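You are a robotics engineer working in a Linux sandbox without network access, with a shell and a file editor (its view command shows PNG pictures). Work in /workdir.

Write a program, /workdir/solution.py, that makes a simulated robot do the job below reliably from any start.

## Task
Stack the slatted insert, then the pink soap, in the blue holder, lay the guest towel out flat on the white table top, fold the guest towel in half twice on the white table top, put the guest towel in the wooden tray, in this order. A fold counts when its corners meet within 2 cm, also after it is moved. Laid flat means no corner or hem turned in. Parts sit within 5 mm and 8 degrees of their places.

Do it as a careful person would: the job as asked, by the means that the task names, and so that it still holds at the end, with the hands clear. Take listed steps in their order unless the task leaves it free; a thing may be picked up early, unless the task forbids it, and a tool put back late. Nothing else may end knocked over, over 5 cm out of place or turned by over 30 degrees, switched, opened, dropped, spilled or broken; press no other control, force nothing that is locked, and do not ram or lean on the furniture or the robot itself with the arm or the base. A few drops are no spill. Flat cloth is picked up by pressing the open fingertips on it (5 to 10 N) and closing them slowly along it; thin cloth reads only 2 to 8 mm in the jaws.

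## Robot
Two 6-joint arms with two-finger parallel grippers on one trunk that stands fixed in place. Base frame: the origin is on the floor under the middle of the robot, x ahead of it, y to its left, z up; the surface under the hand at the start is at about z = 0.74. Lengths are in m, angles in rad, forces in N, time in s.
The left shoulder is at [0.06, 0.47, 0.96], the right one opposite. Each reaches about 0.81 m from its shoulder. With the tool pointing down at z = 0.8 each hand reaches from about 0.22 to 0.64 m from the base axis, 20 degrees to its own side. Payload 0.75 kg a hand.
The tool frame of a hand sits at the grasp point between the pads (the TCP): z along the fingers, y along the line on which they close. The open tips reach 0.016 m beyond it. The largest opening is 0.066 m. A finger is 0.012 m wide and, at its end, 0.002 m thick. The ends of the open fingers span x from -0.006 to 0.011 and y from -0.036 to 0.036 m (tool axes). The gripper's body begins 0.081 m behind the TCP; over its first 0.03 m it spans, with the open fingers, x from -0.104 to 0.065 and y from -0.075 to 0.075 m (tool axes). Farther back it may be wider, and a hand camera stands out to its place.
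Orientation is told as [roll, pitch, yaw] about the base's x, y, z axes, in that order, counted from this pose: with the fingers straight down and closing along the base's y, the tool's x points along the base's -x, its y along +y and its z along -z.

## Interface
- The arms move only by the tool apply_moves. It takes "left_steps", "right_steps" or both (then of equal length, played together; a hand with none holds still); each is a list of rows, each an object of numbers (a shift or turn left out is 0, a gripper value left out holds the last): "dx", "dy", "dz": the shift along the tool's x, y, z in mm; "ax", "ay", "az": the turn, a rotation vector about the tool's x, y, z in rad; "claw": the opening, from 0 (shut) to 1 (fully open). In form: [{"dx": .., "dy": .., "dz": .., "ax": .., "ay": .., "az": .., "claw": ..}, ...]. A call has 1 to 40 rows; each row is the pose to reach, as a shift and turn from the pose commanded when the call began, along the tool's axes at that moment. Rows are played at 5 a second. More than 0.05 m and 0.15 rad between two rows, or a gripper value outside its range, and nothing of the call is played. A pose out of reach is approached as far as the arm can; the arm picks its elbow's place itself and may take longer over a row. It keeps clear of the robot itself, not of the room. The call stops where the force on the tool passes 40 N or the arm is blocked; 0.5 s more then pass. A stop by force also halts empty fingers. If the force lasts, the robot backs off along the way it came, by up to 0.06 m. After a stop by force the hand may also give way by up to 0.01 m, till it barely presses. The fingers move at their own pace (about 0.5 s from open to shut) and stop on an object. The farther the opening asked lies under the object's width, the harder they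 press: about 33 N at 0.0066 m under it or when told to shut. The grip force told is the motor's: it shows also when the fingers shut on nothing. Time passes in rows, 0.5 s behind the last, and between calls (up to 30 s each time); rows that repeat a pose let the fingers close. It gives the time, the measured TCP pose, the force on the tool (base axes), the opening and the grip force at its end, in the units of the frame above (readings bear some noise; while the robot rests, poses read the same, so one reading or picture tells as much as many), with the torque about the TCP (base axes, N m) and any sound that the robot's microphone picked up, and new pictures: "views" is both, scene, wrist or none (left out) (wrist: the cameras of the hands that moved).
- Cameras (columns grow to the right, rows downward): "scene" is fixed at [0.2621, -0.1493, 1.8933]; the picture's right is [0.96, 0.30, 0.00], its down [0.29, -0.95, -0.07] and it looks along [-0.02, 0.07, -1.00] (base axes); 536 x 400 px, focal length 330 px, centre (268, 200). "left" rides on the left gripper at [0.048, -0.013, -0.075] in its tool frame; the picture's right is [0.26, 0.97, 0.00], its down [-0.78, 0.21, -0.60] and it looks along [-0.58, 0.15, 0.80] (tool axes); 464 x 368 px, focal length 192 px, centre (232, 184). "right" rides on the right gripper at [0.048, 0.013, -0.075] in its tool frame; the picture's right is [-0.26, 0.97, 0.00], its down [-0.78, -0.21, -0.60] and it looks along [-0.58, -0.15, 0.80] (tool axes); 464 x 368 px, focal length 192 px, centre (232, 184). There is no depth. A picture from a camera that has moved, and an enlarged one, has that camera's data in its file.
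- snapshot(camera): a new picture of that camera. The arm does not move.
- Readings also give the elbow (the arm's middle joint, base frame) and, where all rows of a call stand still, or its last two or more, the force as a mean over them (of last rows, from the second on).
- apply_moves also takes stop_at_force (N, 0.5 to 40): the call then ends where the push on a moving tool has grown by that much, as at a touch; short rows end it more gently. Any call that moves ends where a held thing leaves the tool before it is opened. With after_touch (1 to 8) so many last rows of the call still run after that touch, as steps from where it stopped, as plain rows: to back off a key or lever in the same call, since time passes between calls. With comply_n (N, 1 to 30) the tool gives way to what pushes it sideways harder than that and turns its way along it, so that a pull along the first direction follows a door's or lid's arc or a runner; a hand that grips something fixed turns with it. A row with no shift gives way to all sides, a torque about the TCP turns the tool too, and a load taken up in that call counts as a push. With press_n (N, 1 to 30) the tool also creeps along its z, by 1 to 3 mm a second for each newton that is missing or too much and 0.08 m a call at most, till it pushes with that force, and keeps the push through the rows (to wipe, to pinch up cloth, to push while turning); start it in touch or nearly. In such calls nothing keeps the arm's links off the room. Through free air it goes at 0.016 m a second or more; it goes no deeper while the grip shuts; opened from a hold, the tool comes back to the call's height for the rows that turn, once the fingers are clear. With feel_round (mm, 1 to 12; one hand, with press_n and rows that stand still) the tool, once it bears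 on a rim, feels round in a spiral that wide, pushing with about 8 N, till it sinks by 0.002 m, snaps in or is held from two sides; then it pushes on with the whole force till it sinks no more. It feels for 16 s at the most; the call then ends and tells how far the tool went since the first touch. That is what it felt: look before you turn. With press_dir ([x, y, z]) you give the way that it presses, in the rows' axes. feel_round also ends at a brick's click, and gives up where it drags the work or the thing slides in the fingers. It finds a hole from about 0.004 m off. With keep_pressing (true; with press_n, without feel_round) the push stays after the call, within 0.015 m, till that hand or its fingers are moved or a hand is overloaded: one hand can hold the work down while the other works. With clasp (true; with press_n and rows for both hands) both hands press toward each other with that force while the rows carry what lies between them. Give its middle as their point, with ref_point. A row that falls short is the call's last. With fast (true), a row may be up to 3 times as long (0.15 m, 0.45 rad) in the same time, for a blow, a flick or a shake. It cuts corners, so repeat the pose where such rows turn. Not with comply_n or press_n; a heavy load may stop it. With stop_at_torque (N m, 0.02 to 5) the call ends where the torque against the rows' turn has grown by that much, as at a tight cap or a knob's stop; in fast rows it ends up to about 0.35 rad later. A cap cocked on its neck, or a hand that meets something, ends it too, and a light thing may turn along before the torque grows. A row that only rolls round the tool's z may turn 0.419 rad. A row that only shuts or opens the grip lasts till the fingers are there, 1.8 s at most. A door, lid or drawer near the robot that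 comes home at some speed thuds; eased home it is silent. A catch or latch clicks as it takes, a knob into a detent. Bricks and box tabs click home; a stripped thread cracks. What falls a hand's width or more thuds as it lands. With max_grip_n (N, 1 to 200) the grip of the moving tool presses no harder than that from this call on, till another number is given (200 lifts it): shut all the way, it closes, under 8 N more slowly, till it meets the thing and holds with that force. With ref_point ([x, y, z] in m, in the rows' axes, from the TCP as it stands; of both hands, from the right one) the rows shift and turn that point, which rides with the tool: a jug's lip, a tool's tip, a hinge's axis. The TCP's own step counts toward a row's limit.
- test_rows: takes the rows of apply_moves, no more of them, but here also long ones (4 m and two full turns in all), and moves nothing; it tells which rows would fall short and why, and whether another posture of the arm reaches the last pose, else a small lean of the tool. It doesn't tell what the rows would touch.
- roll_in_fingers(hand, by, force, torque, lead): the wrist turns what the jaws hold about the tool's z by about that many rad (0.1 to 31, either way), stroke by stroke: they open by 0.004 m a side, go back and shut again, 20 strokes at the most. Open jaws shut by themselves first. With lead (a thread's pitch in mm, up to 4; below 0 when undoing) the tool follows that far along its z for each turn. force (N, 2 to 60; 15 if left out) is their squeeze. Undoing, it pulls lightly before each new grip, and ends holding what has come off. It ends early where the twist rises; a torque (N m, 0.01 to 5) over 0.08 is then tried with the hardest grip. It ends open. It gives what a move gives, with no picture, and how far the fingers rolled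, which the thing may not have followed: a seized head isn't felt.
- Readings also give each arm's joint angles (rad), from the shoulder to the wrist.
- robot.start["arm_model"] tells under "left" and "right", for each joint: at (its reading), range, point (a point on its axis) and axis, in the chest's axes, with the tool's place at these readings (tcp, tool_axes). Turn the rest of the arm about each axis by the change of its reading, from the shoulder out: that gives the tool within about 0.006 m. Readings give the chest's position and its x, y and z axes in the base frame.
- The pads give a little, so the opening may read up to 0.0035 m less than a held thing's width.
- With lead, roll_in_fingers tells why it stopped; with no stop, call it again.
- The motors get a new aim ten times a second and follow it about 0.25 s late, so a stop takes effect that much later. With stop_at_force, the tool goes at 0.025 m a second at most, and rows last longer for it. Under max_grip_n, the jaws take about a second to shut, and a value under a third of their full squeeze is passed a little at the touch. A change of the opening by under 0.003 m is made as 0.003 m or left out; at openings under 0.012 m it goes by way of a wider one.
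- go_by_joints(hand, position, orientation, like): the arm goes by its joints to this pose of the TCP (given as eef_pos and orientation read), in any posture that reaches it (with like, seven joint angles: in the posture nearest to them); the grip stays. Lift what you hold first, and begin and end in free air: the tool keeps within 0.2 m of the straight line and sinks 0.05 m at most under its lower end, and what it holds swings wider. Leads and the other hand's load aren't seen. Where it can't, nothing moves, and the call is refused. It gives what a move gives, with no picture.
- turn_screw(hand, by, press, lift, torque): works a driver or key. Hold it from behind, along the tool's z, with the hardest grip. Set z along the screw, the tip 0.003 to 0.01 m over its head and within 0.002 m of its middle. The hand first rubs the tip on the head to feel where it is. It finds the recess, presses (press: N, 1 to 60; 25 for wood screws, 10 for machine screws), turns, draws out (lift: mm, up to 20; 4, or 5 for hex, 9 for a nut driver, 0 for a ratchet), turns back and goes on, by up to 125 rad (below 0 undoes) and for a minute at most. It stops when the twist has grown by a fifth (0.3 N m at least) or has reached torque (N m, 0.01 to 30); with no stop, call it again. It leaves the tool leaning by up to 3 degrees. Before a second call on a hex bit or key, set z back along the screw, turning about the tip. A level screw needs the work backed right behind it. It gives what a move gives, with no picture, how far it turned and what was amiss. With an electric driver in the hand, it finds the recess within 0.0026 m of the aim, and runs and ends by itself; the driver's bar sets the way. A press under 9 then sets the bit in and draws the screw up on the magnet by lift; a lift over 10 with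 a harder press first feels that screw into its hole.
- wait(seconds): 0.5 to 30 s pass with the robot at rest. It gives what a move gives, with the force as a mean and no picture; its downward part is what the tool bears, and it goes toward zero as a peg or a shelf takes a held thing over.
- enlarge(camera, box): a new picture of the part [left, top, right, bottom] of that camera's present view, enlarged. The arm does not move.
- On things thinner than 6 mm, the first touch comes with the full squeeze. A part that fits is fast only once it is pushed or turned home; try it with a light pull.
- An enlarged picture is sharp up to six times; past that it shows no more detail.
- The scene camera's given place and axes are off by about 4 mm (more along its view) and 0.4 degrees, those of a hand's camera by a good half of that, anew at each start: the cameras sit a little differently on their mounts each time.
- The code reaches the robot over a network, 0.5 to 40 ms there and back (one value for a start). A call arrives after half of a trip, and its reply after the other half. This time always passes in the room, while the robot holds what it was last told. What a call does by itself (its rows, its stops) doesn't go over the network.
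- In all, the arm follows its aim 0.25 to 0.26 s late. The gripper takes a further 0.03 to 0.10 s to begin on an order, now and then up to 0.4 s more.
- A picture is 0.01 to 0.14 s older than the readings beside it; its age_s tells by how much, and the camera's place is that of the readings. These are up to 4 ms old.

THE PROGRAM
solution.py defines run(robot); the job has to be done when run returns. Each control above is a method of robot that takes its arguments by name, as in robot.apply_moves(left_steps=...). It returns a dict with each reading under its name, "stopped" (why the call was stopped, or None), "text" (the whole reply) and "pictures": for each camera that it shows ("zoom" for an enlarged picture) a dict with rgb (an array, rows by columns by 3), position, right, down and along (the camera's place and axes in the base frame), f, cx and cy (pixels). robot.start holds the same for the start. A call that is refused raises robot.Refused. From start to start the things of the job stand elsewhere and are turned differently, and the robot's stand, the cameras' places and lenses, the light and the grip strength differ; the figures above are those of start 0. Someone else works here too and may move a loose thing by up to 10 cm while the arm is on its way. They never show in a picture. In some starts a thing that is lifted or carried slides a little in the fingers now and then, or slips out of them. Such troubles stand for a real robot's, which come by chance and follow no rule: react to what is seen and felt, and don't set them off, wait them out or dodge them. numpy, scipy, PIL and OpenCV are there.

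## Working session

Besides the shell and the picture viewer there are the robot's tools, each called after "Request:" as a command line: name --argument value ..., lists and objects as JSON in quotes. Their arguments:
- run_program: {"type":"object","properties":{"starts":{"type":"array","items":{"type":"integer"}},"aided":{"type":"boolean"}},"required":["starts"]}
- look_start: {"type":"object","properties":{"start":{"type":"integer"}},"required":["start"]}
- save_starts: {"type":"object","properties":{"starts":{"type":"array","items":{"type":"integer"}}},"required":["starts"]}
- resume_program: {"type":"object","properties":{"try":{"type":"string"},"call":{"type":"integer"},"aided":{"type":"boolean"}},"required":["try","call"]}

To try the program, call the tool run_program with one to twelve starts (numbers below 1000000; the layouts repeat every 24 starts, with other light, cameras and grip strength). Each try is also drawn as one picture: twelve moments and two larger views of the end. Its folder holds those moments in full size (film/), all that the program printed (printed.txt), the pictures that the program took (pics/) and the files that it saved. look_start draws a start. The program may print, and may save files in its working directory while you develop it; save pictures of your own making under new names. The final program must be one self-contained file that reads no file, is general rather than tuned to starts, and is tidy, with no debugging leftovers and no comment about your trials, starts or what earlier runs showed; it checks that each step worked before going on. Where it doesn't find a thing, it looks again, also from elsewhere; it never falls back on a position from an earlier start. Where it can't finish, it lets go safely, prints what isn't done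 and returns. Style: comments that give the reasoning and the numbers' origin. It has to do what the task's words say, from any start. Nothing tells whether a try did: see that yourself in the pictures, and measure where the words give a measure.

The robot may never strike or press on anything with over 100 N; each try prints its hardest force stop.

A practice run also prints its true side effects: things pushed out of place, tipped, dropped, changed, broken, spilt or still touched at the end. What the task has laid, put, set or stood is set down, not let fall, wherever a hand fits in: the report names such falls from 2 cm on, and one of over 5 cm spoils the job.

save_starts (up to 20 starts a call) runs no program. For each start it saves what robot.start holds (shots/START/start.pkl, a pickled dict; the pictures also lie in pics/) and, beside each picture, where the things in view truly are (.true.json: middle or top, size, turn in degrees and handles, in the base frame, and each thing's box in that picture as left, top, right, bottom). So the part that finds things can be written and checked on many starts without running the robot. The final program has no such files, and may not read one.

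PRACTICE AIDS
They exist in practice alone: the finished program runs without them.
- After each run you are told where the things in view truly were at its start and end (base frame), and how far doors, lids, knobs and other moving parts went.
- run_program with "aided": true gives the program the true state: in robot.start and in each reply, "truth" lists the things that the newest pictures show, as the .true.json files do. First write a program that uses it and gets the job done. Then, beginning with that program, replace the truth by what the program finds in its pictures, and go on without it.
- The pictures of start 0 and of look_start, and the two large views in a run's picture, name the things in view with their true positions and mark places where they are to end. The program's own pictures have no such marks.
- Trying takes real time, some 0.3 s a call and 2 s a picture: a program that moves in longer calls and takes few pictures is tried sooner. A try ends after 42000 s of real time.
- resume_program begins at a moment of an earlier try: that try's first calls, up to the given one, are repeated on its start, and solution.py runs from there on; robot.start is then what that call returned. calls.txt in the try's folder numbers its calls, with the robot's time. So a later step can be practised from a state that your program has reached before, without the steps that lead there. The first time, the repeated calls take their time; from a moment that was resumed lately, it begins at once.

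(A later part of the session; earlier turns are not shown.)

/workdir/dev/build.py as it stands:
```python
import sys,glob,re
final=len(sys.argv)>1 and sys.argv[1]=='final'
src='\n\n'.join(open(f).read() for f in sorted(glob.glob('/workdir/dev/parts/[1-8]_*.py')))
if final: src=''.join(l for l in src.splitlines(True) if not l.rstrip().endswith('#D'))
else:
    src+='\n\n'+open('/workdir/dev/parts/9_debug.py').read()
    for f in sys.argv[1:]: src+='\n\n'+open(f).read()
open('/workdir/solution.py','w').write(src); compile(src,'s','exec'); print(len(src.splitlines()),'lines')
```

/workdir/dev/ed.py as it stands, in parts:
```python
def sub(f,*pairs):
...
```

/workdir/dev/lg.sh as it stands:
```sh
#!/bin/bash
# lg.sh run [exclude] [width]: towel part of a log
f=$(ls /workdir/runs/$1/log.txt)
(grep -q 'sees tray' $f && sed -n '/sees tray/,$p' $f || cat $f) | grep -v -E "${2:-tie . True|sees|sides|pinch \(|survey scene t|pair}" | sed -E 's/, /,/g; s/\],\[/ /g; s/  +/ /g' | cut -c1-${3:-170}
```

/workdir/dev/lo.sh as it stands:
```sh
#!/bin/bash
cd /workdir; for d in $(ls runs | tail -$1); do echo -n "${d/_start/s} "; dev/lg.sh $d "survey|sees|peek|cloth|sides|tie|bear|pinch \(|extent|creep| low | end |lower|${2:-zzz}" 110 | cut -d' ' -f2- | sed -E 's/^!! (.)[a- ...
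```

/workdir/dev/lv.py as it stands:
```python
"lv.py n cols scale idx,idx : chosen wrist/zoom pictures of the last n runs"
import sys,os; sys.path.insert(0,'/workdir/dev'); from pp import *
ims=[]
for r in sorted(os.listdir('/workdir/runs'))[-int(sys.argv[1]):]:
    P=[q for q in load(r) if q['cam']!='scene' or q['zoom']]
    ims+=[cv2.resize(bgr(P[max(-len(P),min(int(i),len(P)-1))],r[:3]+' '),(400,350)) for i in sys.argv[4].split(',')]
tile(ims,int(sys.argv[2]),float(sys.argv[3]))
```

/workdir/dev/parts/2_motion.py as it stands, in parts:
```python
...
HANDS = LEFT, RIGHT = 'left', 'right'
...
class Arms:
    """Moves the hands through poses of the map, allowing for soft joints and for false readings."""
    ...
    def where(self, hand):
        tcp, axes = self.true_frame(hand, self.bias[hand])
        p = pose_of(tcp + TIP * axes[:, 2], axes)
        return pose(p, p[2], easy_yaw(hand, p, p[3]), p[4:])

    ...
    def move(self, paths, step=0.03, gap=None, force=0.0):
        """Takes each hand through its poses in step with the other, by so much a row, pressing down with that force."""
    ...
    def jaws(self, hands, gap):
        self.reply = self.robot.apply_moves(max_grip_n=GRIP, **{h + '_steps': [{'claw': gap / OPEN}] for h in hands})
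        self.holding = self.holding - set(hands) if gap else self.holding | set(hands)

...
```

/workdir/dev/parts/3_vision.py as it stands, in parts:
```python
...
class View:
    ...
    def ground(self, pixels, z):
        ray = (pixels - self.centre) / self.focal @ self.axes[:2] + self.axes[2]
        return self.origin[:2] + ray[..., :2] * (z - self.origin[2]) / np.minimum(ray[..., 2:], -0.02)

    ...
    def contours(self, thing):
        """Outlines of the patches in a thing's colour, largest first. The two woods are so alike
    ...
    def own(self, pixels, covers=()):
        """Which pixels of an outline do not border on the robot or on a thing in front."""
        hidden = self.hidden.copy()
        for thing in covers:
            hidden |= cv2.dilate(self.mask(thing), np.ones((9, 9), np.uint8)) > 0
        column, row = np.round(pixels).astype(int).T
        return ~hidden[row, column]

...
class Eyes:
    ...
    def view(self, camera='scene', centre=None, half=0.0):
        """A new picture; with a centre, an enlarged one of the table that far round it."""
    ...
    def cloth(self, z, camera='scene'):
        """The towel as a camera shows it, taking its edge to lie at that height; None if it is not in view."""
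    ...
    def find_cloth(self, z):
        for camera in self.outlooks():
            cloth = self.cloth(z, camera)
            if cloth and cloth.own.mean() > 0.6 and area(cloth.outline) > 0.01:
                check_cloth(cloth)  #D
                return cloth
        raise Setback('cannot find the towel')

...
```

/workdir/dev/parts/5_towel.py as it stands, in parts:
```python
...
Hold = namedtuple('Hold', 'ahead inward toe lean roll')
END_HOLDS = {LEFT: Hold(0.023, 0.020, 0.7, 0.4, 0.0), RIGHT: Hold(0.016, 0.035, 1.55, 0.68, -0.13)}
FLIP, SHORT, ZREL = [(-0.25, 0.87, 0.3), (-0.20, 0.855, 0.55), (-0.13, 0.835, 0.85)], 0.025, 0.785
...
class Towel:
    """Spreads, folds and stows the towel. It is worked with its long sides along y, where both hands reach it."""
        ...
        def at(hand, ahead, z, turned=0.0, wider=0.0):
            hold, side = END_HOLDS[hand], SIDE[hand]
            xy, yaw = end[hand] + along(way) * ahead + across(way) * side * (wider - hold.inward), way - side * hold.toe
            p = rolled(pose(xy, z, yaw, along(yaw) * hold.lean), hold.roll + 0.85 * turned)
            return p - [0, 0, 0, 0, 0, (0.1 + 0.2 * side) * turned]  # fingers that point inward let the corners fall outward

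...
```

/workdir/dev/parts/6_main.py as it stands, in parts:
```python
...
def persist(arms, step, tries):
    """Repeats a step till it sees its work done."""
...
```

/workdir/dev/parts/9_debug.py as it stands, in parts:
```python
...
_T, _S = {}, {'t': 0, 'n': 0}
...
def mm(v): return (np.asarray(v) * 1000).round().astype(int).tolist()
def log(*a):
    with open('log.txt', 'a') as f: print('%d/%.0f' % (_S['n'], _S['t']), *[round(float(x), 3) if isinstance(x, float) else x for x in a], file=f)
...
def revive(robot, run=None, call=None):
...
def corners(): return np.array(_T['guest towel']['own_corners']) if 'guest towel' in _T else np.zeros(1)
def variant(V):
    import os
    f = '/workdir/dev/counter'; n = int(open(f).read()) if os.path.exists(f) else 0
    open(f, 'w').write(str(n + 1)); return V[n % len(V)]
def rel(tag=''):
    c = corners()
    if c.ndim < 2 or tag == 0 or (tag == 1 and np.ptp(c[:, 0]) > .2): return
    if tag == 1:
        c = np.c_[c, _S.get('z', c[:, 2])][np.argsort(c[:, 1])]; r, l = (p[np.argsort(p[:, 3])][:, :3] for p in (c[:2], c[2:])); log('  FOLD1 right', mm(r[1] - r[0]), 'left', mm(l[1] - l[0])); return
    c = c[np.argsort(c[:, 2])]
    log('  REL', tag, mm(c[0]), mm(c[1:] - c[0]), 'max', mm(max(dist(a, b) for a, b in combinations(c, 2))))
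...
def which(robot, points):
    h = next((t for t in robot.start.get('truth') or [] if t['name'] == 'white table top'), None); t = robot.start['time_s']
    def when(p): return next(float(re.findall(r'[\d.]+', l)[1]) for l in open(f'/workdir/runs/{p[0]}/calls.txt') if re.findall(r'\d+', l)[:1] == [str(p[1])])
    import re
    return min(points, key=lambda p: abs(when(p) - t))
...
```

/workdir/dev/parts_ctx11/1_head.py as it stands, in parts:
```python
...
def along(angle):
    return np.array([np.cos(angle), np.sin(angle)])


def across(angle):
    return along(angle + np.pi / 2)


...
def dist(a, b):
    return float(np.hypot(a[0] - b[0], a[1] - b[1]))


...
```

```bash
cd /workdir; cat > dev/x22.py <<'E'
PTS = [('268_start52', 392), ('268_start50', 259), ('268_start58', 525), ('268_start58', 352), ('252_start66', 345), ('245_start51', 428), ('236_start1', 223)]
def run(robot):
    arms, eyes, towel, stack = revive(robot, *which(robot, PTS)); towel.attempts = towel.misses = 0
    if not hasattr(towel, 'lane'): towel.lane, towel.facing = 0, -1.57
    v = variant(VS); log('VAR', v); END_HOLDS.update({h: Hold(*p) for h, p in v.items() if h in HANDS}); globals().update(v)
    f = Towel.far_end
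    def g(self, z):
        r = f(self, z); _S['c0'] = corners(); _S['trace'] = v.get('trace'); return r
    Towel.far_end = g
    m = Arms.move
    def mv(self, paths, **k):
        if not _S.get('trace'): return m(self, paths, **k)
        _S['trace'] = 0
        for i in range(len(paths[LEFT])):
            m(self, {h: p[i] for h, p in paths.items()}, **k); eyes.view(LEFT); eyes.view('scene', [.38, 0], .2); t = _T['guest towel']
            log('tr', mm(self.where(LEFT)[:3]), mm(t['centre']), mm(t['corners']), mm(corners()))
    Arms.move = mv
    for k in range(2):
        if towel.folds == 1: persist(arms, towel.step, 1)
    c = eyes.find_cloth(.755); rel(2); far = _S['c0'][:, 0] > .4; c = corners(); log('land', mm((c[~far] - c[far].mean(0))), 'slid', mm((c - _S['c0'])[far].mean(0)[0]), 'top', mm(_T['guest towel']['top_z']))
VS = [{'trace': 1}]
E
python3 dev/build.py dev/x22.py
```

```text
1550 lines
```

Request:
resume_program --try "268_start52" --call 392 --aided true

```text
start 52: the program ran to its end; ended at 573 s after 41 calls; force stops 0; side effects: none; picture: runs/273_start52/film.png
truly, at the start (base frame, m): soap holder middle [0.519, 0.141, 0.748], turned -73.0 degrees; slatted insert middle [0.708, 0.279, 0.748], turned 140.0 degrees; guest soap middle [0.55, 0.005, 0.753], turned -128.0 degrees; guest towel middle [0.363, 0.311, 0.759], its own corners [[0.376, 0.399, 0.743], [0.316, 0.287, 0.743], [0.306, 0.182, 0.758], [0.45, 0.414, 0.743]], 29% lying open; white table top top [0.57, -0.07, 0.74], turned -90.0 degrees; towel tray top [0.48, -0.438, 0.746], turned -86.0 degrees
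truly, at the end (base frame, m): soap holder middle [0.577, 0.325, 0.748], turned -64.0 degrees; slatted insert middle [0.574, 0.325, 0.754], turned 116.0 degrees; guest soap middle [0.577, 0.324, 0.776], turned -63.0 degrees; guest towel middle [0.442, -0.008, 0.753], its own corners [[0.543, 0.061, 0.758], [0.525, 0.055, 0.743], [0.527, 0.056, 0.749], [0.552, 0.054, 0.746]], 27% lying open; white table top top [0.57, -0.07, 0.74], turned -90.0 degrees; towel tray top [0.48, -0.438, 0.746], turned -86.0 degrees
```

```bash
cd /workdir; grep -E " tr | end |land|TRUE" runs/273*/log.txt | sed 's/, /,/g'; python3 dev/pp.py 5 .62 273s52:414-440z,414-440w
```

```text
399/539 cloth 0.494 [485,2,46] [406,141] TRUE 0.51 [[288,52,745],[685,74,744],[687,75,752],[301,60,754]]
414/557 cloth 0.327 [366,-12,56] [304,147] TRUE 0.34 [[224,51,912],[519,56,744],[522,57,752],[232,47,913]]
414/557   end [513,62] 0.012 [77,88]
417/558 tr [261,46,870] [357,-8,781] [[520,-80,750],[522,57,752],[249,62,874],[269,-73,832]] [[249,62,874],[519,56,744],[522,57,752],[257,58,873]]
420/560 tr [311,46,857] [373,-8,776] [[520,-80,750],[522,57,752],[291,57,754],[291,-80,751]] [[301,63,864],[519,56,744],[522,57,752],[309,58,863]]
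423/561 tr [381,47,836] [399,-7,770] [[520,-80,750],[522,57,752],[313,57,759],[314,-80,760]] [[373,64,844],[519,56,744],[522,57,752],[382,59,843]]
426/563 tr [466,49,787] [436,-6,758] [[523,-81,750],[527,56,752],[346,60,754],[345,-79,752]] [[456,66,791],[525,55,744],[527,56,752],[465,61,791]]
433/573 cloth 0.263 [440,-5,-1] [210,144] TRUE 0.27 [[543,61,758],[525,55,743],[527,56,749],[552,54,746]]
433/573 land [[17,5,12],[26,-2,0]] slid 6 top 775
```

View /workdir/m1.png

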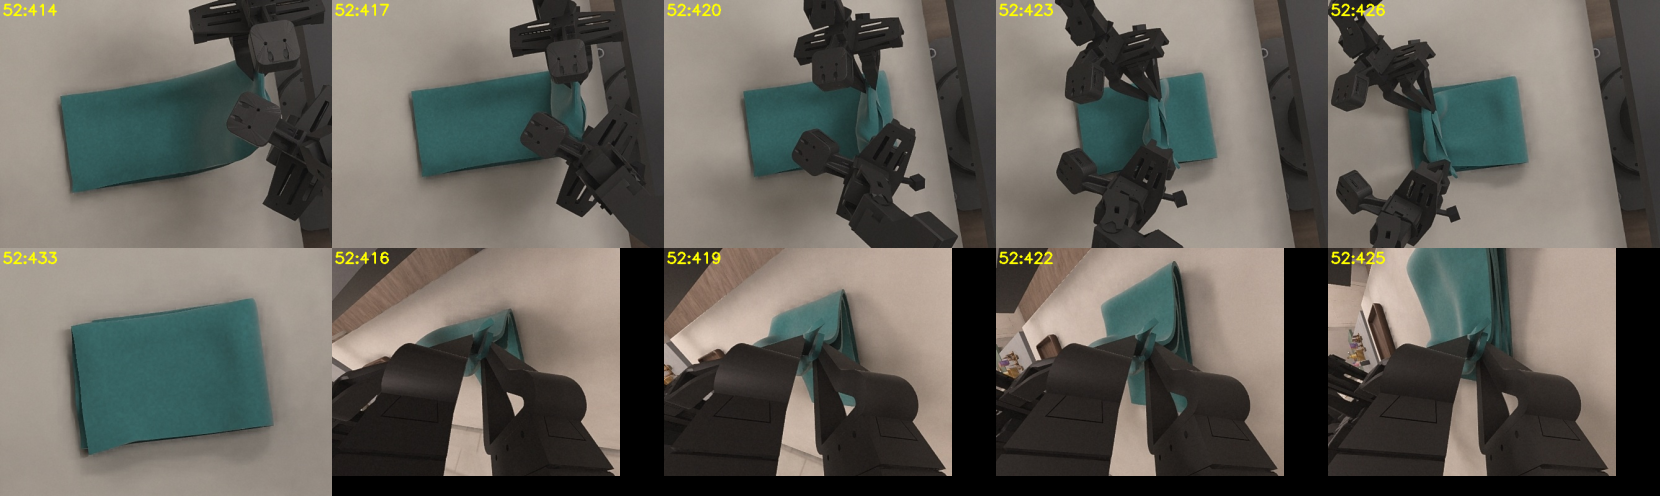

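```bash
cd /workdir; cat dev/parts/3_vision.py
```

```text
# ------------------------------------------------------------------ pictures

# Sizes and corner radii as measured in enlarged pictures. A tint is (ln G/R, ln B/G) less that
# of the table's white, which makes it the same under every light and in every camera.
Shape = namedtuple('Shape', 'length width height radius profile tint')
Cloth = namedtuple('Cloth', 'view outline own z')  # the outline runs anticlockwise, a point every 2 mm
# A profile lists (height, how far the ends stand back there, how far the sides do).
SHAPES = {'holder': Shape(0.092, 0.066, 0.016, 0.015, [(0, 0.003, 0.003), (0.012, 0, 0), (0.016, 0.0015, 0.0015)], (0.20, 0.23)),
          'insert': Shape(0.074, 0.050, 0.017, 0.001, [(0, 0.010, 0.001), (0.011, 0, 0), (0.017, 0, 0)], (-0.19, -0.26)),
          'soap': Shape(0.070, 0.045, 0.026, 0.007, [(0, 0.004, 0.004), (0.005, 0, 0), (0.021, 0, 0), (0.026, 0.004, 0.004)], (-0.25, 0.06)),
          'tray': Shape(0.325, 0.190, 0.022, 0.014, [(0, 0.003, 0.003), (0.022, 0, 0)], (-0.21, -0.13))}
DARKEST = {'holder': -2.2, 'insert': -1.5, 'soap': -1.2, 'tray': -1.9, 'towel': -2.7}  # ln of brightness against white
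COVERS = {'holder': ('insert', 'soap', 'towel'), 'insert': ('soap', 'towel'), 'soap': ('towel',), 'tray': ('towel',)}
SEAT = {'insert': TABLE_Z + 0.006, 'soap': TABLE_Z + 0.023}  # the holder's floor, and the top of the insert on it
TOWEL_LENGTH, TOWEL_WIDTH = 0.397, 0.275
LAYER = 0.005  # each layer of the towel lies this much higher than the one under it


def shell(thing, spot, floor):
    """Points whose hull is the thing, standing at that spot and height."""
    s = SHAPES[thing]
    out = along(np.radians(np.add.outer([0, 90, 180, 270], [1, 30, 60, 89]).ravel())).T
    ring = np.sign(out) * (np.array([s.length, s.width]) / 2 - s.radius) + out * s.radius
    axes = np.array([along(spot[2]), across(spot[2])])
    return np.vstack([np.c_[spot[:2] + (ring - np.sign(out) * back) @ axes, np.full(len(ring), floor + z)]
                      for z, *back in s.profile])


def floor_under(thing, spot, spots):
    """The height at which a thing stands: that of its seat if it is over the holder."""
    return SEAT[thing] if thing in SEAT and 'holder' in spots and dist(spot, spots['holder']) < 0.04 else TABLE_Z


def solve(misfit, doubt, noise):
    """The numbers with the least misfit, given that they lie about zero with the covariance doubt;
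    and their covariance afterwards. Neighbouring edge points err alike, so all of them together weigh
    as much as 25 independent ones; those that are off by many times the noise count less and less."""
    root = np.linalg.cholesky(doubt)

    def weighted(x, width):
        r = misfit(root @ x) / noise
        return np.r_[np.sign(r) * width * np.sqrt(np.log1p((r / width) ** 2) * 25 / len(r)), x]

    x = np.zeros(len(doubt))
    for width in (20, 2):  # first with all points in play, then with those that agree
        result = least_squares(weighted, x, args=(width,), max_nfev=25, ftol=1e-4)
        x = result.x
    return root @ x, root @ np.linalg.inv(result.jac.T @ result.jac) @ root.T


class View:
    """One picture, with its camera's geometry and its pixels sorted by colour."""

    def __init__(self, picture, white=None):
        self.origin = np.array(picture['position'], float)
        self.axes = np.array([picture['right'], picture['down'], picture['along']], float)
        self.focal, self.centre = picture['f'], np.array([picture['cx'], picture['cy']]) - 0.5
        log = np.log(cv2.GaussianBlur(np.asarray(picture['rgb'], np.float32), (0, 0), 0.8) + 3)
        tone = np.dstack([log[..., 1] - log[..., 0], log[..., 2] - log[..., 1], log.mean(2)])
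        if white is None:  # the table is the brightest of what has hardly any colour
            plain = tone[np.hypot(tone[..., 0] + 0.04, tone[..., 1] + 0.08) < 0.2]
            white = np.median(plain[plain[:, 2] >= np.percentile(plain[:, 2], 80)], 0)
        self.white, self.tint, self.light = white, (tone - white)[..., :2], (tone - white)[..., 2]
        # The robot is a dark, bluish grey. An outline next to it or to the picture's border is not a thing's own.
        dark = (np.linalg.norm(self.tint, axis=2) < 0.16) & (self.light < np.where(self.tint[..., 1] > 0.05, -0.7, -1.0))
        dark = cv2.morphologyEx(dark.astype(np.uint8), cv2.MORPH_OPEN, np.ones((max(5, int(self.focal / 100)),) * 2, np.uint8))
        dark[[0, -1]] = dark[:, [0, -1]] = 1
        self.hidden = cv2.dilate(dark, np.ones((9, 9), np.uint8)) > 0

    def pixel(self, points):
        d = (np.asarray(points) - self.origin) @ self.axes.T
        return self.centre + self.focal * d[..., :2] / np.maximum(d[..., 2:], 1e-3)

    def ground(self, pixels, z):
        ray = (pixels - self.centre) / self.focal @ self.axes[:2] + self.axes[2]
        return self.origin[:2] + ray[..., :2] * (z - self.origin[2]) / np.minimum(ray[..., 2:], -0.02)

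    def grain(self, xy):
        """The size of a pixel on the table."""
        return max((np.r_[xy[:2], TABLE_Z + 0.015] - self.origin) @ self.axes[2], 0.03) / self.focal

    def carried(self, old, new):
        """The same picture, had the hand that bears the camera been at the new frame instead of the old."""
        view, turn = copy(self), new[1] @ old[1].T
        view.origin, view.axes = new[0] + turn @ (self.origin - old[0]), self.axes @ turn.T
        return view

    def sample(self, image, points, z=TABLE_Z):
        """An image's values at points of the table; NaN where they are out of view."""
        uv = self.pixel(np.concatenate([points, np.full_like(points[..., :1], z)], -1))
        return map_coordinates(image, [uv[..., 1], uv[..., 0]], output=float, order=1, cval=np.nan)

    def bare(self, points):
        """Which points show as bare table top."""
        return (self.sample(self.light, points) > -0.6) & (self.sample(np.linalg.norm(self.tint, axis=2), points) < 0.12)

    def mask(self, thing):
        if thing == 'towel':  # teal, tint (0.54, 0.06)
            mask = (self.tint[..., 0] > 0.2) & (self.tint[..., 1] < 0.5 * self.tint[..., 0] + 0.02)
        else:  # an edge pixel mixes the thing's tint with white: the same hue, in part
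            tint = np.array(SHAPES[thing].tint)
            share = self.tint @ tint / (tint @ tint)
            mask = (share > 0.42) & (abs(cross(unit(tint), self.tint)) < 0.03 + 0.07 * share)
        mask &= self.light > DARKEST[thing]
        mask = cv2.morphologyEx(mask.astype(np.uint8), cv2.MORPH_OPEN, np.ones((3, 3), np.uint8))
        slot = 0.006 if thing == 'insert' else 0.0  # bridges the slots between the slats
        size = 2 * int(slot * self.focal / (self.origin[2] - TABLE_Z)) + 3
        return cv2.morphologyEx(mask, cv2.MORPH_CLOSE, np.ones((size, size), np.uint8))

    def contours(self, thing):
        """Outlines of the patches in a thing's colour, largest first. The two woods are so alike
        that single pixels do not tell them apart; the median hue of a whole patch does."""
        mask, found = self.mask(thing), []
        patches = cv2.findContours(mask, cv2.RETR_EXTERNAL, cv2.CHAIN_APPROX_NONE)[0]
        for contour in sorted(patches, key=len, reverse=True)[:20]:
            inside = cv2.drawContours(np.zeros_like(mask), [contour], 0, 1, -1) & mask > 0
            tint = np.median(self.tint[inside], 0)
            if len(contour) > 15 and thing in ('towel', max(SHAPES, key=lambda name: unit(SHAPES[name].tint) @ tint)):
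                found.append(contour[:, 0].astype(float))
        return found

    def own(self, pixels, covers=()):
        """Which pixels of an outline do not border on the robot or on a thing in front."""
        hidden = self.hidden.copy()
        for thing in covers:
            hidden |= cv2.dilate(self.mask(thing), np.ones((9, 9), np.uint8)) > 0
        column, row = np.round(pixels).astype(int).T
        return ~hidden[row, column]

    def edge(self, thing, near):
        """Pixels on the outline of a rigid thing near that place, spaced at a hundredth of its girth."""
        shape = SHAPES[thing]
        pieces = [c for c in self.contours(thing)
                  if dist(self.ground(c.mean(0), TABLE_Z + 0.015), near) < shape.length / 2 + 0.025]
        if not pieces:
            return np.zeros((0, 2))
        ring = resampled(hull(np.vstack(pieces)), (shape.length + shape.width) / 50 / self.grain(near))
        slack = np.linalg.norm(ring[:, None] - np.vstack(pieces), axis=2).min(1)  # large where the hull spans a gap
        return ring[self.own(ring, COVERS[thing]) & (slack < 2 + 0.004 / self.grain(near))]

    def misfit(self, points, edge):
        """How far pixels of an edge lie outside the outline of some points, in metres."""
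        ring = hull(self.pixel(points))
        sides = np.roll(ring, -1, 0) - ring
        sides /= np.maximum(np.linalg.norm(sides, axis=1, keepdims=True), 1e-9)
        return (cross(edge[:, None] - ring, sides).max(1) + 0.5) * self.grain(points.mean(0))  # contours run inside

    def fit(self, thing, near, floor):
        """The spot of a thing near that spot, and the share of its girth that bears it out."""
        edge, best = self.edge(thing, near), (None, 0.0)
        for spot in (near, near + [0, 0, np.pi / 2]) if len(edge) > 15 else ():
            def misfit(change):
                return self.misfit(shell(thing, spot + change, floor), edge)

            change = solve(misfit, np.diag([0.05, 0.05, 0.5]) ** 2, 0.0005 + self.grain(near) / 2)[0]
            good = abs(misfit(change)) < 0.002 + self.grain(near)
            score = (good.sum() - 0.5 * (~good).sum()) / 100
            if score > best[1]:
                best = spot + change, score
        return best


class Eyes:
    """Finds things for the map, and ties the hands to it."""

    def __init__(self, arms):
        self.arms, self.robot, self.white, self.whole = arms, arms.robot, {}, {}
        arms.park()
        view = self.view()
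        xs, ys = np.arange(0.1, 0.85, 0.01), np.arange(-0.4, 0.9, 0.01)
        self.grid = np.dstack(np.meshgrid(xs, ys, indexing='ij'))
        # The table stands square to the robot. Floor and wall are darker than its top by 0.35 or more.
        light = view.sample(view.light, self.grid)
        self.near_edge = xs[np.argmax(np.mean(light[:, ys < 0.4] > -0.45, axis=1) > 0.3)]
        drop = np.median(np.nan_to_num(light[xs > 0.3, :-2] - light[xs > 0.3, 2:]), axis=0) * (ys[2:] > 0.3)
        self.left_edge = ys[np.argmax(drop)] if drop.max() > 0.15 else ys[-1]

    def view(self, camera='scene', centre=None, half=0.0):
        """A new picture; with a centre, an enlarged one of the table that far round it."""
        if centre is None:
            picture = self.robot.snapshot(camera=camera)['pictures'][camera]
        else:
            whole = self.whole[camera]
            middle, size = whole.pixel(np.r_[centre[:2], TABLE_Z + 0.015]), np.array(whole.light.shape[::-1])
            reach = max(half / whole.grain(centre), 30)  # six times is as sharp as it gets
            box = np.r_[np.clip(middle - reach, 0, size - 30), np.clip(middle + reach, 30, size)]
            picture = self.robot.enlarge(camera=camera, box=[int(b) for b in box])['pictures']['zoom']
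        view = View(picture, self.white.get(camera))
        self.white[camera] = view.white
        if camera in HANDS:
            view = view.carried(self.arms.reading(camera), self.arms.true_frame(camera, self.arms.bias[camera]))
        if centre is None:
            self.whole[camera] = view
        return view

    def outlooks(self):
        """Cameras to look with: the scene's with the arms out of the way in two manners, then the hands' from high up."""
        for place in ((0.07, 0.23), (0.32, 0.47)):
            self.arms.park(place=place)
            yield 'scene'
        for hand, y in ((LEFT, 0.42), (LEFT, 0.15), (RIGHT, -0.1), (RIGHT, -0.4)):
            self.arms.park()
            self.arms.move({hand: pose([0.36, y], 1.05, 0)})
            yield hand

    def survey(self, camera, things):
        """The spots of those things that a camera shows, each taken from an enlarged picture."""
        whole, places, best = self.view(camera), [], {}
        for thing in things:
            for contour in whole.contours(thing):
                spot, length, _ = bounding_box(whole.ground(contour, TABLE_Z + 0.015))
                on_table = self.near_edge < spot[0] < 0.9 and -0.7 < spot[1] < self.left_edge
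                if on_table and 0.4 < length / SHAPES[thing].length < 1.7 and all(dist(spot, p) > 0.02 for p in places):
                    places.append(spot)
                    close = self.view(camera, spot, SHAPES[thing].length / 2 + 0.05)
                    for name in things:  # from the bottom of the stack up, so that each one's floor is known
                        seen, score = close.fit(name, spot, floor_under(name, spot, {n: b[0] for n, b in best.items()}))
                        if score > best.get(name, (None, 0.4))[1]:
                            best[name] = seen, score
        check(camera, best)  #D
        return {name: spot for name, (spot, _) in best.items()}

    def find(self, needed, things=('holder', 'insert', 'soap')):
        spots = {}
        for camera in self.outlooks():
            spots = {**self.survey(camera, things), **spots}
            if all(name in spots for name in needed):
                return spots
        raise Setback('cannot find the ' + ' and the '.join(name for name in needed if name not in spots))

    def clutter(self):
        """Points that the last scene picture does not show as bare table."""
        return self.grid[~self.whole['scene'].bare(self.grid) | (self.grid[..., 1] > self.left_edge)]

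    def cloth(self, z, camera='scene'):
        """The towel as a camera shows it, taking its edge to lie at that height; None if it is not in view."""
        view = self.view(camera)
        for enlarged in (False, True):
            patches = [(c, view.ground(c, z)) for c in view.contours('towel')]
            patches = [(c, o) for c, o in patches if 0.1 < o[:, 0].mean() < 0.9 and abs(o[:, 1].mean()) < 0.7]
            if not patches:
                return None
            contour, outline = max(patches, key=lambda patch: area(patch[1]))
            if not enlarged:
                middle = bounding_box(outline)[0]
                view = self.view(camera, middle, abs(contour - view.pixel(np.r_[middle[:2], z])).max() * view.grain(middle) + 0.025)
        outline = resampled(outline if cv2.contourArea(outline.astype(np.float32), True) > 0 else outline[::-1], 0.002)
        return Cloth(view, outline, view.sample(view.hidden.astype(float), outline, z) == 0, z)

    def find_cloth(self, z):
        for camera in self.outlooks():
            cloth = self.cloth(z, camera)
            if cloth and cloth.own.mean() > 0.6 and area(cloth.outline) > 0.01:
                check_cloth(cloth)  #D
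                return cloth
        raise Setback('cannot find the towel')

    def tie(self, hand, view, misfit, noise):
        """Corrects an arm's bias till its camera sees an outline where the map has it (a Kalman step).
        Where no likely bias makes the two agree, it leaves the bias alone and gives False."""
        arms, bias = self.arms, self.arms.bias[hand]
        old = arms.true_frame(hand, bias)

        def rest(change):
            return misfit(view.carried(old, arms.true_frame(hand, bias + change)))

        change, doubt = solve(rest, arms.doubt[hand] + np.diag(BIAS_DRIFT ** 2), noise)
        agreed = np.median(abs(rest(change))) < 2 * noise and dist(arms.true_frame(hand, bias + change)[0], old[0]) < 0.025
        before = arms.where(hand); arms.bias[hand] = bias + change; after = arms.where(hand); arms.bias[hand] = bias  #D
        log('  tie', hand[0], agreed, mm(after - before), 'rest', mm(np.percentile(abs(rest(change)), [50, 90])), len(rest(change)))  #D
        if agreed:
            arms.bias[hand], arms.doubt[hand] = bias + change, doubt
        return agreed

    def tie_to_thing(self, hand, thing, spot, floor=TABLE_Z):
        view = self.view(hand)
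        seen, score = view.fit(thing, spot, floor)
        log('  sees', thing, seen is not None and mm(seen - spot), round(score, 2))  #D
        # Cameras and readings together err by up to 2.5 cm and 0.2 rad; more than that is the thing's own move.
        if score < 0.15 or dist(seen, spot) > 0.03 or abs(wrap(seen[2] - spot[2], np.pi)) > 0.3:
            raise Setback(f'the {thing} is not where it was')
        points, edge = shell(thing, spot, floor), view.edge(thing, seen)
        self.tie(hand, view, lambda v: v.misfit(points, edge), 0.0005 + view.grain(spot) / 2)

    def hover(self, hand, p, thing, spot, floor=TABLE_Z, height=0.065):
        """Comes in over a pose, higher than the crumpled towel, and ties the open hand to the thing under it."""
        aim, over = self.arms.aim[hand], at_height(shifted(p, *-p[4:] * 0.05), floor + height)
        self.arms.move({hand: [at_height(aim, max(aim[2], 0.86)), at_height(over, max(over[2], 0.86)), over]}, gap=OPEN)
        self.tie_to_thing(hand, thing, spot, floor)

    def tie_to_cloth(self, hand, cloth, xy):
        """Goes by the towel's edge within 9 cm of the place that is to be touched."""
        view, outline = self.view(hand), cloth.outline
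        tree, sides = cKDTree(outline), np.roll(outline, -2, 0) - np.roll(outline, 2, 0)
        sides /= np.maximum(np.linalg.norm(sides, axis=1, keepdims=True), 1e-9)
        edge = np.vstack(view.contours('towel') + [np.zeros((0, 2))])[::3]
        seen = view.ground(edge, cloth.z)
        edge = edge[view.own(edge) & (np.linalg.norm(seen - xy[:2], axis=1) < 0.09) & cloth.own[tree.query(seen)[1]]]

        def misfit(v):
            points = v.ground(edge, cloth.z)
            nearest = tree.query(points)[1]
            return cross(points - outline[nearest], sides[nearest])

        agreed = len(edge) > 20 and self.tie(hand, view, misfit, 0.0015)
        if not agreed and not view.sample(view.mask('towel'), xy[None, :2], cloth.z) > 0:
            raise Setback('the towel is not where it was')
```

```bash
cd /workdir; cp -r dev/parts dev/parts_ctx12; cat dev/ed.py; python3 - <<'E'
import sys; sys.path.insert(0,'dev')
from ed import sub
sub(5,"FLIP, SHORT, ZREL = [(-0.25, 0.87, 0.3), (-0.20, 0.855, 0.55), (-0.13, 0.835, 0.85)], 0.025, 0.785\n","FLIP, HALF, ZREL = [(-0.25, 0.87, 0.3), (-0.20, 0.855, 0.55), (-0.14, 0.83, 0.85)], 0.198, 0.785\n",
"    def fold_across(self, cloth):",'''    def lower_half(self, corner, way, z):
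        """The length from the fold to the strip's far end, which may have slid ahead; None if the fold is hidden."""
        view = self.eyes.view('scene', corner - along(way) * 0.1 - across(way) * 0.07, 0.15)
        edge = np.vstack(view.contours('towel') + [np.zeros((0, 2))])
        seen = view.ground(edge, z) - corner
        u = seen[view.own(edge) & (abs(seen @ across(way) + 0.06) < 0.035)] @ along(way)
        fold, end = u[u < -0.17], u[u > -0.008]
        log('  half', len(fold), len(end), len(fold) and mm(np.median(fold)), len(end) and mm(np.median(end)), mm(self.arms.aim[LEFT][0] - corner[0]))  #D
        return (np.median(end) if len(end) > 5 else 0.0) - np.median(fold) if len(fold) > 5 else None

    def fold_across(self, cloth):''',
"        # Let go 25 mm short…        arms.jaws(HANDS, 0.04)",'''        path = FLIP + [(-0.095, ZREL, 1.0)]
        for _ in range(5):  # the fold rolls on by about half of the hands' way, till it is at the strip's middle
            arms.move({h: [at(h, *stage) for stage in path] for h in HANDS}, step=0.02)
            ahead, length = path[-1][0], self.lower_half(corner, way, cloth.z)
            further = min(-0.06 if length is None else ahead + 1.7 * (length - HALF), -0.04)
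            if further < ahead + 0.003:
                break
            path = [(further, ZREL, 1.0)]
        arms.jaws(HANDS, 0.04)''')
E
grep -n "path = FLIP" -B3 -A14 dev/parts/5_towel.py; sed -i "s/^VS = .*/VS = [{}]/" dev/x22.py; python3 dev/build.py dev/x22.py
```

```text
def sub(f,*pairs):
    import glob
    f=glob.glob(f'/workdir/dev/parts/{f}_*.py')[0]; s=open(f).read()
    for a,b in zip(pairs[::2],pairs[1::2]):
        if '…' in a:
            p,q=a.split('…'); assert s.count(p)==1,(s.count(p),p); i=s.index(p); j=s.index(q,i+len(p)) if q else len(s); s=s[:i]+b+s[j:]
        else:
            assert s.count(a)==1,(s.count(a),a); s=s.replace(a,b)
    open(f,'w').write(s)
378-        corner, way = self.far_end(cloth.z)
379-        log('  end', mm(corner), way, mm([arms.gap(h) * 10 for h in HANDS]))  #D
380-        end = {LEFT: corner + across(way) * 0.009, RIGHT: corner + across(way) * (0.002 - dist(near_left, near_right))}
381:        path = FLIP + [(-0.095, ZREL, 1.0)]
382-        for _ in range(5):  # the fold rolls on by about half of the hands' way, till it is at the strip's middle
383-            arms.move({h: [at(h, *stage) for stage in path] for h in HANDS}, step=0.02)
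384-            ahead, length = path[-1][0], self.lower_half(corner, way, cloth.z)
385-            further = min(-0.06 if length is None else ahead + 1.7 * (length - HALF), -0.04)
386-            if further < ahead + 0.003:
387-                break
388-            path = [(further, ZREL, 1.0)]
389-        arms.jaws(HANDS, 0.04)        arms.jaws(HANDS, 0.04)
390-        self.folds, self.facing = 2, 0.0
391-        arms.move({h: [at(h, 0, 0.80, 0.8, 0.01), at(h, 0, 0.85, 0.5, 0.03)] for h in HANDS}, step=0.012)
392-
393-    def shove(self, hand, cloth, goal):
394-        """Slides and turns the folded towel under 3 N from the open fingertips; its layers cling together and keep their places."""
395-        arms, spot = self.arms, self.spot_of(cloth)Traceback (most recent call last):
  File "/workdir/dev/build.py", line 8, in <module>
    open('/workdir/solution.py','w').write(src); compile(src,'s','exec'); print(len(src.splitlines()),'lines')
                                                 ~~~~~~~^^^^^^^^^^^^^^^^
  File "s", line 1293
    arms.jaws(HANDS, 0.04)        arms.jaws(HANDS, 0.04)
                                  ^^^^
SyntaxError: invalid syntax
```

```bash
cd /workdir; python3 - <<'E'
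import sys; sys.path.insert(0,'dev')
from ed import sub
sub(5,"        arms.jaws(HANDS, 0.04)        arms.jaws(HANDS, 0.04)","        arms.jaws(HANDS, 0.04)",
"[at(h, 0, 0.80, 0.8, 0.01), at(h, 0, 0.85, 0.5, 0.03)]","[at(h, ahead + 0.045, 0.80, 0.8, 0.01), at(h, 0, 0.85, 0.5, 0.03)]")
E
python3 dev/build.py dev/x22.py
```

```text
1566 lines
```

Request:
resume_program --try "268_start52" --call 392 --aided true

```text
start 52: the program ran to its end; ended at 572 s after 38 calls; force stops 0; side effects: none; picture: runs/274_start52/film.png
truly, at the start (base frame, m): soap holder middle [0.519, 0.141, 0.748], turned -73.0 degrees; slatted insert middle [0.708, 0.279, 0.748], turned 140.0 degrees; guest soap middle [0.55, 0.005, 0.753], turned -128.0 degrees; guest towel middle [0.363, 0.311, 0.759], its own corners [[0.376, 0.399, 0.743], [0.316, 0.287, 0.743], [0.306, 0.182, 0.758], [0.45, 0.414, 0.743]], 29% lying open; white table top top [0.57, -0.07, 0.74], turned -90.0 degrees; towel tray top [0.48, -0.438, 0.746], turned -86.0 degrees
truly, at the end (base frame, m): soap holder middle [0.577, 0.325, 0.748], turned -64.0 degrees; slatted insert middle [0.574, 0.325, 0.754], turned 116.0 degrees; guest soap middle [0.577, 0.324, 0.776], turned -63.0 degrees; guest towel middle [0.423, -0.006, 0.752], its own corners [[0.511, 0.06, 0.764], [0.517, 0.062, 0.743], [0.519, 0.063, 0.751], [0.522, 0.055, 0.758]], 27% lying open; white table top top [0.57, -0.07, 0.74], turned -90.0 degrees; towel tray top [0.48, -0.438, 0.746], turned -86.0 degrees
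```

Request:
resume_program --try "268_start50" --call 259 --aided true

```text
start 50: the program ran to its end; ended at 403 s after 36 calls; force stops 0; side effects: none; picture: runs/275_start50/film.png
truly, at the start (base frame, m): soap holder middle [0.513, -0.071, 0.748], turned -22.0 degrees; slatted insert middle [0.435, 0.377, 0.748], turned 62.0 degrees; guest soap middle [0.695, 0.188, 0.753], turned 84.0 degrees; guest towel middle [0.274, 0.198, 0.761], its own corners [[0.251, 0.295, 0.743], [0.238, 0.162, 0.743], [0.233, 0.136, 0.788], [0.341, 0.312, 0.743]], 26% lying open; white table top top [0.52, -0.12, 0.74], turned -90.0 degrees; towel tray top [0.482, -0.442, 0.746], turned -84.0 degrees; wooden tray middle [0.482, -0.442, 0.751], turned -84.0 degrees
truly, at the end (base frame, m): soap holder middle [0.58, 0.327, 0.748], turned -43.0 degrees; slatted insert middle [0.581, 0.328, 0.754], turned 136.0 degrees; guest soap middle [0.581, 0.328, 0.776], turned 137.0 degrees; guest towel middle [0.416, 0.013, 0.752], its own corners [[0.499, 0.073, 0.764], [0.531, 0.052, 0.743], [0.529, 0.068, 0.749], [0.513, 0.07, 0.76]], 27% lying open; white table top top [0.52, -0.12, 0.74], turned -90.0 degrees; towel tray top [0.482, -0.442, 0.746], turned -84.0 degrees
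```

Request:
resume_program --try "268_start58" --call 525 --aided true

```text
start 58: the program ran to its end; ended at 845 s after 37 calls; force stops 0; side effects: none; picture: runs/276_start58/film.png
truly, at the start (base frame, m): soap holder middle [0.489, 0.285, 0.748], turned -95.0 degrees; slatted insert middle [0.632, 0.187, 0.748], turned -7.0 degrees; guest soap middle [0.435, -0.005, 0.753], turned 109.0 degrees; guest towel middle [0.307, 0.351, 0.761], its own corners [[0.324, 0.444, 0.743], [0.26, 0.33, 0.743], [0.316, 0.203, 0.743], [0.397, 0.438, 0.743]], 28% lying open; white table top top [0.52, -0.02, 0.74], turned -90.0 degrees; towel tray top [0.397, -0.25, 0.746], turned -64.0 degrees; wooden tray middle [0.397, -0.25, 0.751], turned -64.0 degrees
truly, at the end (base frame, m): soap holder middle [0.546, 0.562, 0.748], turned -109.0 degrees; slatted insert middle [0.547, 0.561, 0.754], turned 73.0 degrees; guest soap middle [0.548, 0.561, 0.776], turned 72.0 degrees; guest towel middle [0.415, 0.016, 0.753], its own corners [[0.531, 0.072, 0.749], [0.51, 0.072, 0.746], [0.516, 0.063, 0.743], [0.404, 0.035, 0.764]], 27% lying open; white table top top [0.52, -0.02, 0.74], turned -90.0 degrees; towel tray top [0.397, -0.25, 0.746], turned -64.0 degrees; wooden tray middle [0.397, -0.25, 0.751], turned -64.0 degrees
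```

```bash
cd /workdir; dev/lo.sh 3 "size|gaps"
```

```text
274s52 VAR ;NOTE g80/88z792;half 92 92 -205 0 -95;half 92 92 -200 0 -82;half 92 92 -200 0 -78;half 92 92 -199 0 -75;Q [[2,1,8 5,-7,15 -6,-2,21]] max 12;land [[-7,-3,17 4,-8,11]] slid 1 top 770;
275s50 VAR ;NOTE g52/56z785;half 91 89 -215 -2 -95;half 92 90 -205 2 -69;half 93 92 -188 11 -54;Q [[-2,16,6 -18,18,17 -32,21,21]] max 38;land [[-31,13,18 -17,10,14]] slid 17 top 774;
276s58 VAR ;NOTE g58/67z778;half 77 65 -207 0 -95;half 79 63 -199 6 -80;half 80 59 -190 13 -69;half 81 63 -184 14 -60;Q [[-6,9,3 15,9,6 -112,-28,21]] max 132;land [[18,4,5 -109,-32,20]] slid 17 top 782;
```

```bash
cd /workdir; for r in 275 276; do grep -E " end |TRUE|pinch" runs/$r*/log.txt | sed 's/, /,/g'; done; python3 dev/lv.py 3 4 1 3,4,-2,-1
```

```text
266/370 cloth 0.481 [486,1,-26] [395,140] TRUE 0.5 [[297,79,743],[691,54,743],[689,69,750],[302,79,752]]
276/380   pinch ('l',[316,52,743,-725,299,-265],[-5,5,0],20.0) ('r',[303,-29,743,1571,140,682],[0,-1,4],12.5)
282/389 cloth 0.236 [379,2,8] [262,141] TRUE 0.37 [[221,72,918],[515,60,743],[512,75,751],[230,67,934]]
282/389   end [508,71] -0.006 [48,52]
295/403 cloth 0.254 [417,7,-105] [203,142] TRUE 0.27 [[499,73,764],[531,52,743],[529,68,749],[513,70,760]]
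532/810 cloth 0.491 [493,19,16] [397,142] TRUE 0.51 [[294,82,748],[674,86,745],[681,79,743],[288,74,743]]
541/820   pinch ('l',[320,63,743,-676,312,-250],[-1,1,7],9.2) ('r',[313,-18,743,1620,107,682],[0,1,9],11.7)
547/828 cloth 0.443 [328,25,-112] [358,153] TRUE 0.35 [[211,84,926],[492,76,746],[500,69,743],[210,73,903]]
547/828   end [505,84] -0.002 [58,67]
562/844 cloth 0.262 [426,18,-115] [212,145] TRUE 0.27 [[531,72,749],[510,72,746],[516,63,743],[404,35,764]]
```

View /workdir/m1.png

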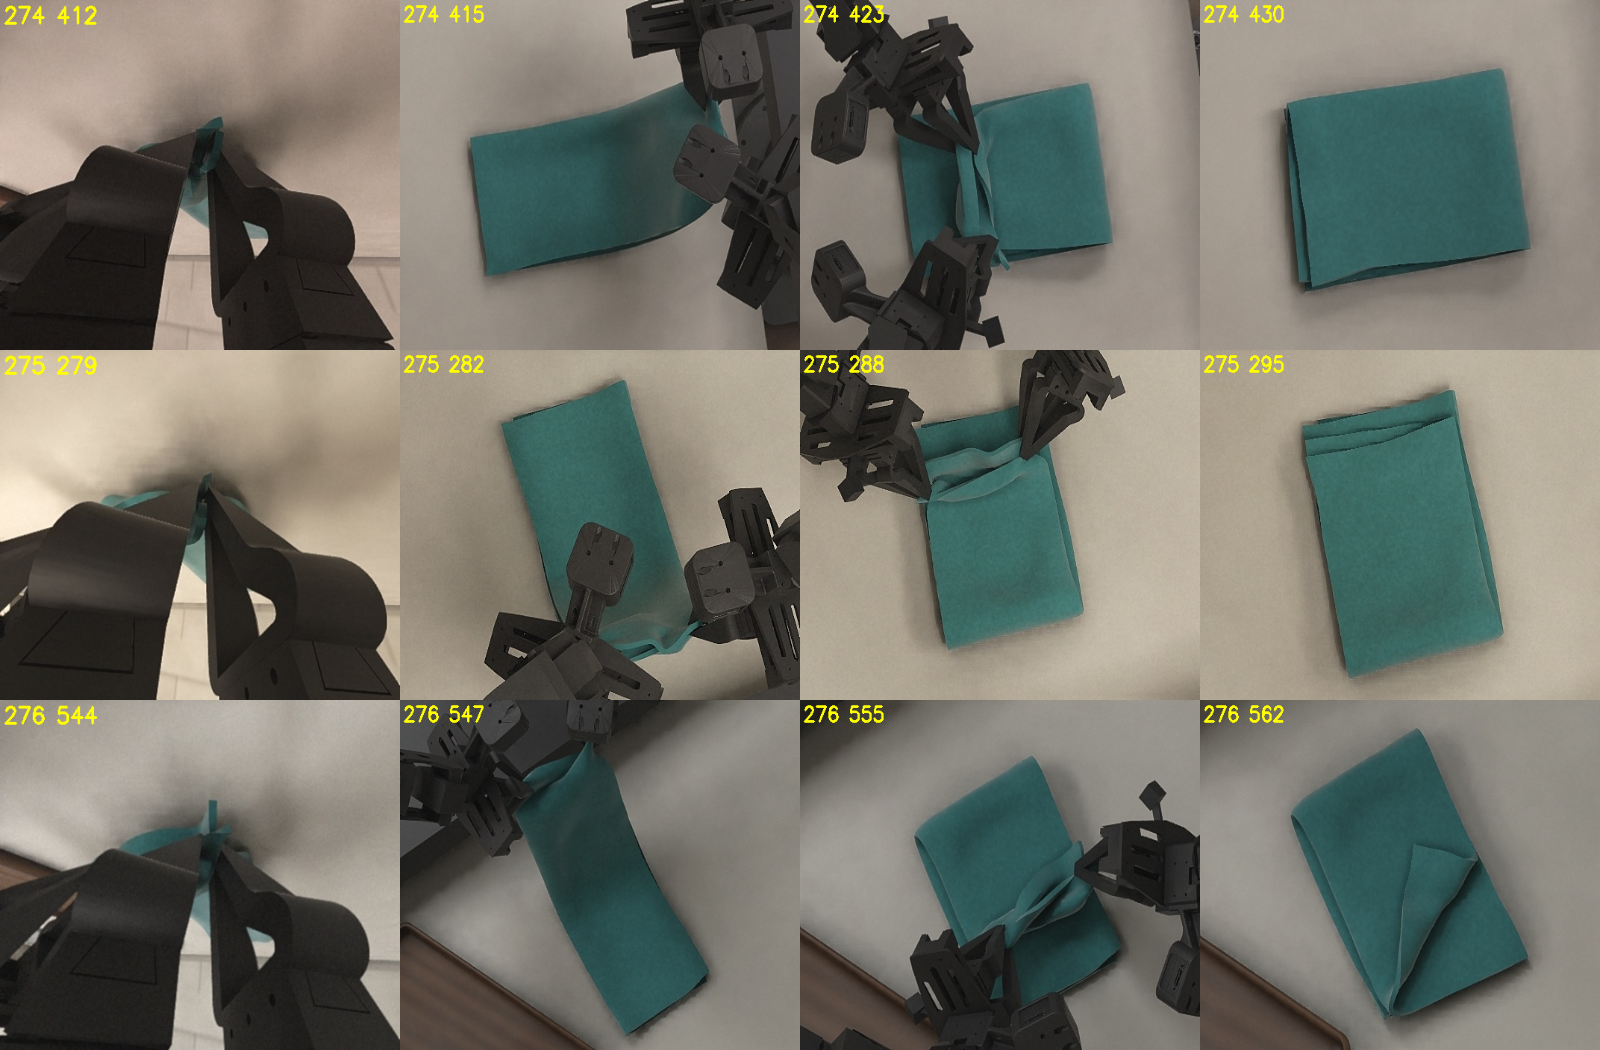

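```bash
cd /workdir; python3 - <<'E'
import sys; sys.path.insert(0,'dev')
from ed import sub
sub(5,"FLIP, HALF, ZREL = [(-0.25, 0.87, 0.3), (-0.20, 0.855, 0.55), (-0.14, 0.83, 0.85)], 0.198, 0.785\n","FLIP, HALF, ZREL, LEAD = [(-0.21, 0.895, 0.5), (-0.14, 0.85, 0.85)], 0.196, 0.785, 0.008\n",
"abs(seen @ across(way) + 0.06) < 0.035","abs(seen @ across(way) + 0.045) < 0.03",
"RIGHT: corner + across(way) * (0.002 - dist(near_left, near_right))}","RIGHT: corner + along(way) * LEAD + across(way) * (0.002 - dist(near_left, near_right))}")
E
sed -i "s/^VS = .*/VS = [{LEFT:(.019,.019,.7,.4,0)}]/" dev/x22.py; python3 dev/build.py dev/x22.py
```

```text
1566 lines
```

Request:
resume_program --try "268_start58" --call 525 --aided true

```text
start 58: the program ran to its end; ended at 843 s after 35 calls; force stops 0; side effects: none; picture: runs/277_start58/film.png
truly, at the start (base frame, m): soap holder middle [0.489, 0.285, 0.748], turned -95.0 degrees; slatted insert middle [0.632, 0.187, 0.748], turned -7.0 degrees; guest soap middle [0.435, -0.005, 0.753], turned 109.0 degrees; guest towel middle [0.307, 0.351, 0.761], its own corners [[0.324, 0.444, 0.743], [0.26, 0.33, 0.743], [0.316, 0.203, 0.743], [0.397, 0.438, 0.743]], 28% lying open; white table top top [0.52, -0.02, 0.74], turned -90.0 degrees; towel tray top [0.397, -0.25, 0.746], turned -64.0 degrees; wooden tray middle [0.397, -0.25, 0.751], turned -64.0 degrees
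truly, at the end (base frame, m): soap holder middle [0.546, 0.562, 0.748], turned -109.0 degrees; slatted insert middle [0.547, 0.561, 0.754], turned 73.0 degrees; guest soap middle [0.548, 0.561, 0.776], turned 72.0 degrees; guest towel middle [0.413, 0.012, 0.752], its own corners [[0.526, 0.076, 0.743], [0.5, 0.072, 0.745], [0.507, 0.064, 0.743], [0.493, 0.084, 0.763]], 27% lying open; white table top top [0.52, -0.02, 0.74], turned -90.0 degrees; towel tray top [0.397, -0.25, 0.746], turned -64.0 degrees; wooden tray middle [0.397, -0.25, 0.751], turned -64.0 degrees
```

Request:
resume_program --try "268_start50" --call 259 --aided true

```text
start 50: the program ran to its end; ended at 402 s after 34 calls; force stops 0; side effects: none; picture: runs/278_start50/film.png
truly, at the start (base frame, m): soap holder middle [0.513, -0.071, 0.748], turned -22.0 degrees; slatted insert middle [0.435, 0.377, 0.748], turned 62.0 degrees; guest soap middle [0.695, 0.188, 0.753], turned 84.0 degrees; guest towel middle [0.274, 0.198, 0.761], its own corners [[0.251, 0.295, 0.743], [0.238, 0.162, 0.743], [0.233, 0.136, 0.788], [0.341, 0.312, 0.743]], 26% lying open; white table top top [0.52, -0.12, 0.74], turned -90.0 degrees; towel tray top [0.482, -0.442, 0.746], turned -84.0 degrees; wooden tray middle [0.482, -0.442, 0.751], turned -84.0 degrees
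truly, at the end (base frame, m): soap holder middle [0.58, 0.327, 0.748], turned -43.0 degrees; slatted insert middle [0.581, 0.328, 0.754], turned 136.0 degrees; guest soap middle [0.581, 0.328, 0.776], turned 137.0 degrees; guest towel middle [0.412, 0.007, 0.752], its own corners [[0.49, 0.071, 0.773], [0.519, 0.056, 0.743], [0.516, 0.071, 0.75], [0.509, 0.072, 0.76]], 26% lying open; white table top top [0.52, -0.12, 0.74], turned -90.0 degrees; towel tray top [0.482, -0.442, 0.746], turned -84.0 degrees
```

Request:
resume_program --try "268_start52" --call 392 --aided true

```text
start 52: the program ran to its end; ended at 571 s after 33 calls; force stops 0; side effects: none; picture: runs/279_start52/film.png
truly, at the start (base frame, m): soap holder middle [0.519, 0.141, 0.748], turned -73.0 degrees; slatted insert middle [0.708, 0.279, 0.748], turned 140.0 degrees; guest soap middle [0.55, 0.005, 0.753], turned -128.0 degrees; guest towel middle [0.363, 0.311, 0.759], its own corners [[0.376, 0.399, 0.743], [0.316, 0.287, 0.743], [0.306, 0.182, 0.758], [0.45, 0.414, 0.743]], 29% lying open; white table top top [0.57, -0.07, 0.74], turned -90.0 degrees; towel tray top [0.48, -0.438, 0.746], turned -86.0 degrees
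truly, at the end (base frame, m): soap holder middle [0.577, 0.325, 0.748], turned -64.0 degrees; slatted insert middle [0.574, 0.325, 0.754], turned 116.0 degrees; guest soap middle [0.577, 0.324, 0.776], turned -63.0 degrees; guest towel middle [0.42, -0.006, 0.753], its own corners [[0.505, 0.063, 0.765], [0.517, 0.059, 0.743], [0.52, 0.06, 0.75], [0.504, 0.065, 0.76]], 28% lying open; white table top top [0.57, -0.07, 0.74], turned -90.0 degrees; towel tray top [0.48, -0.438, 0.746], turned -86.0 degrees
```

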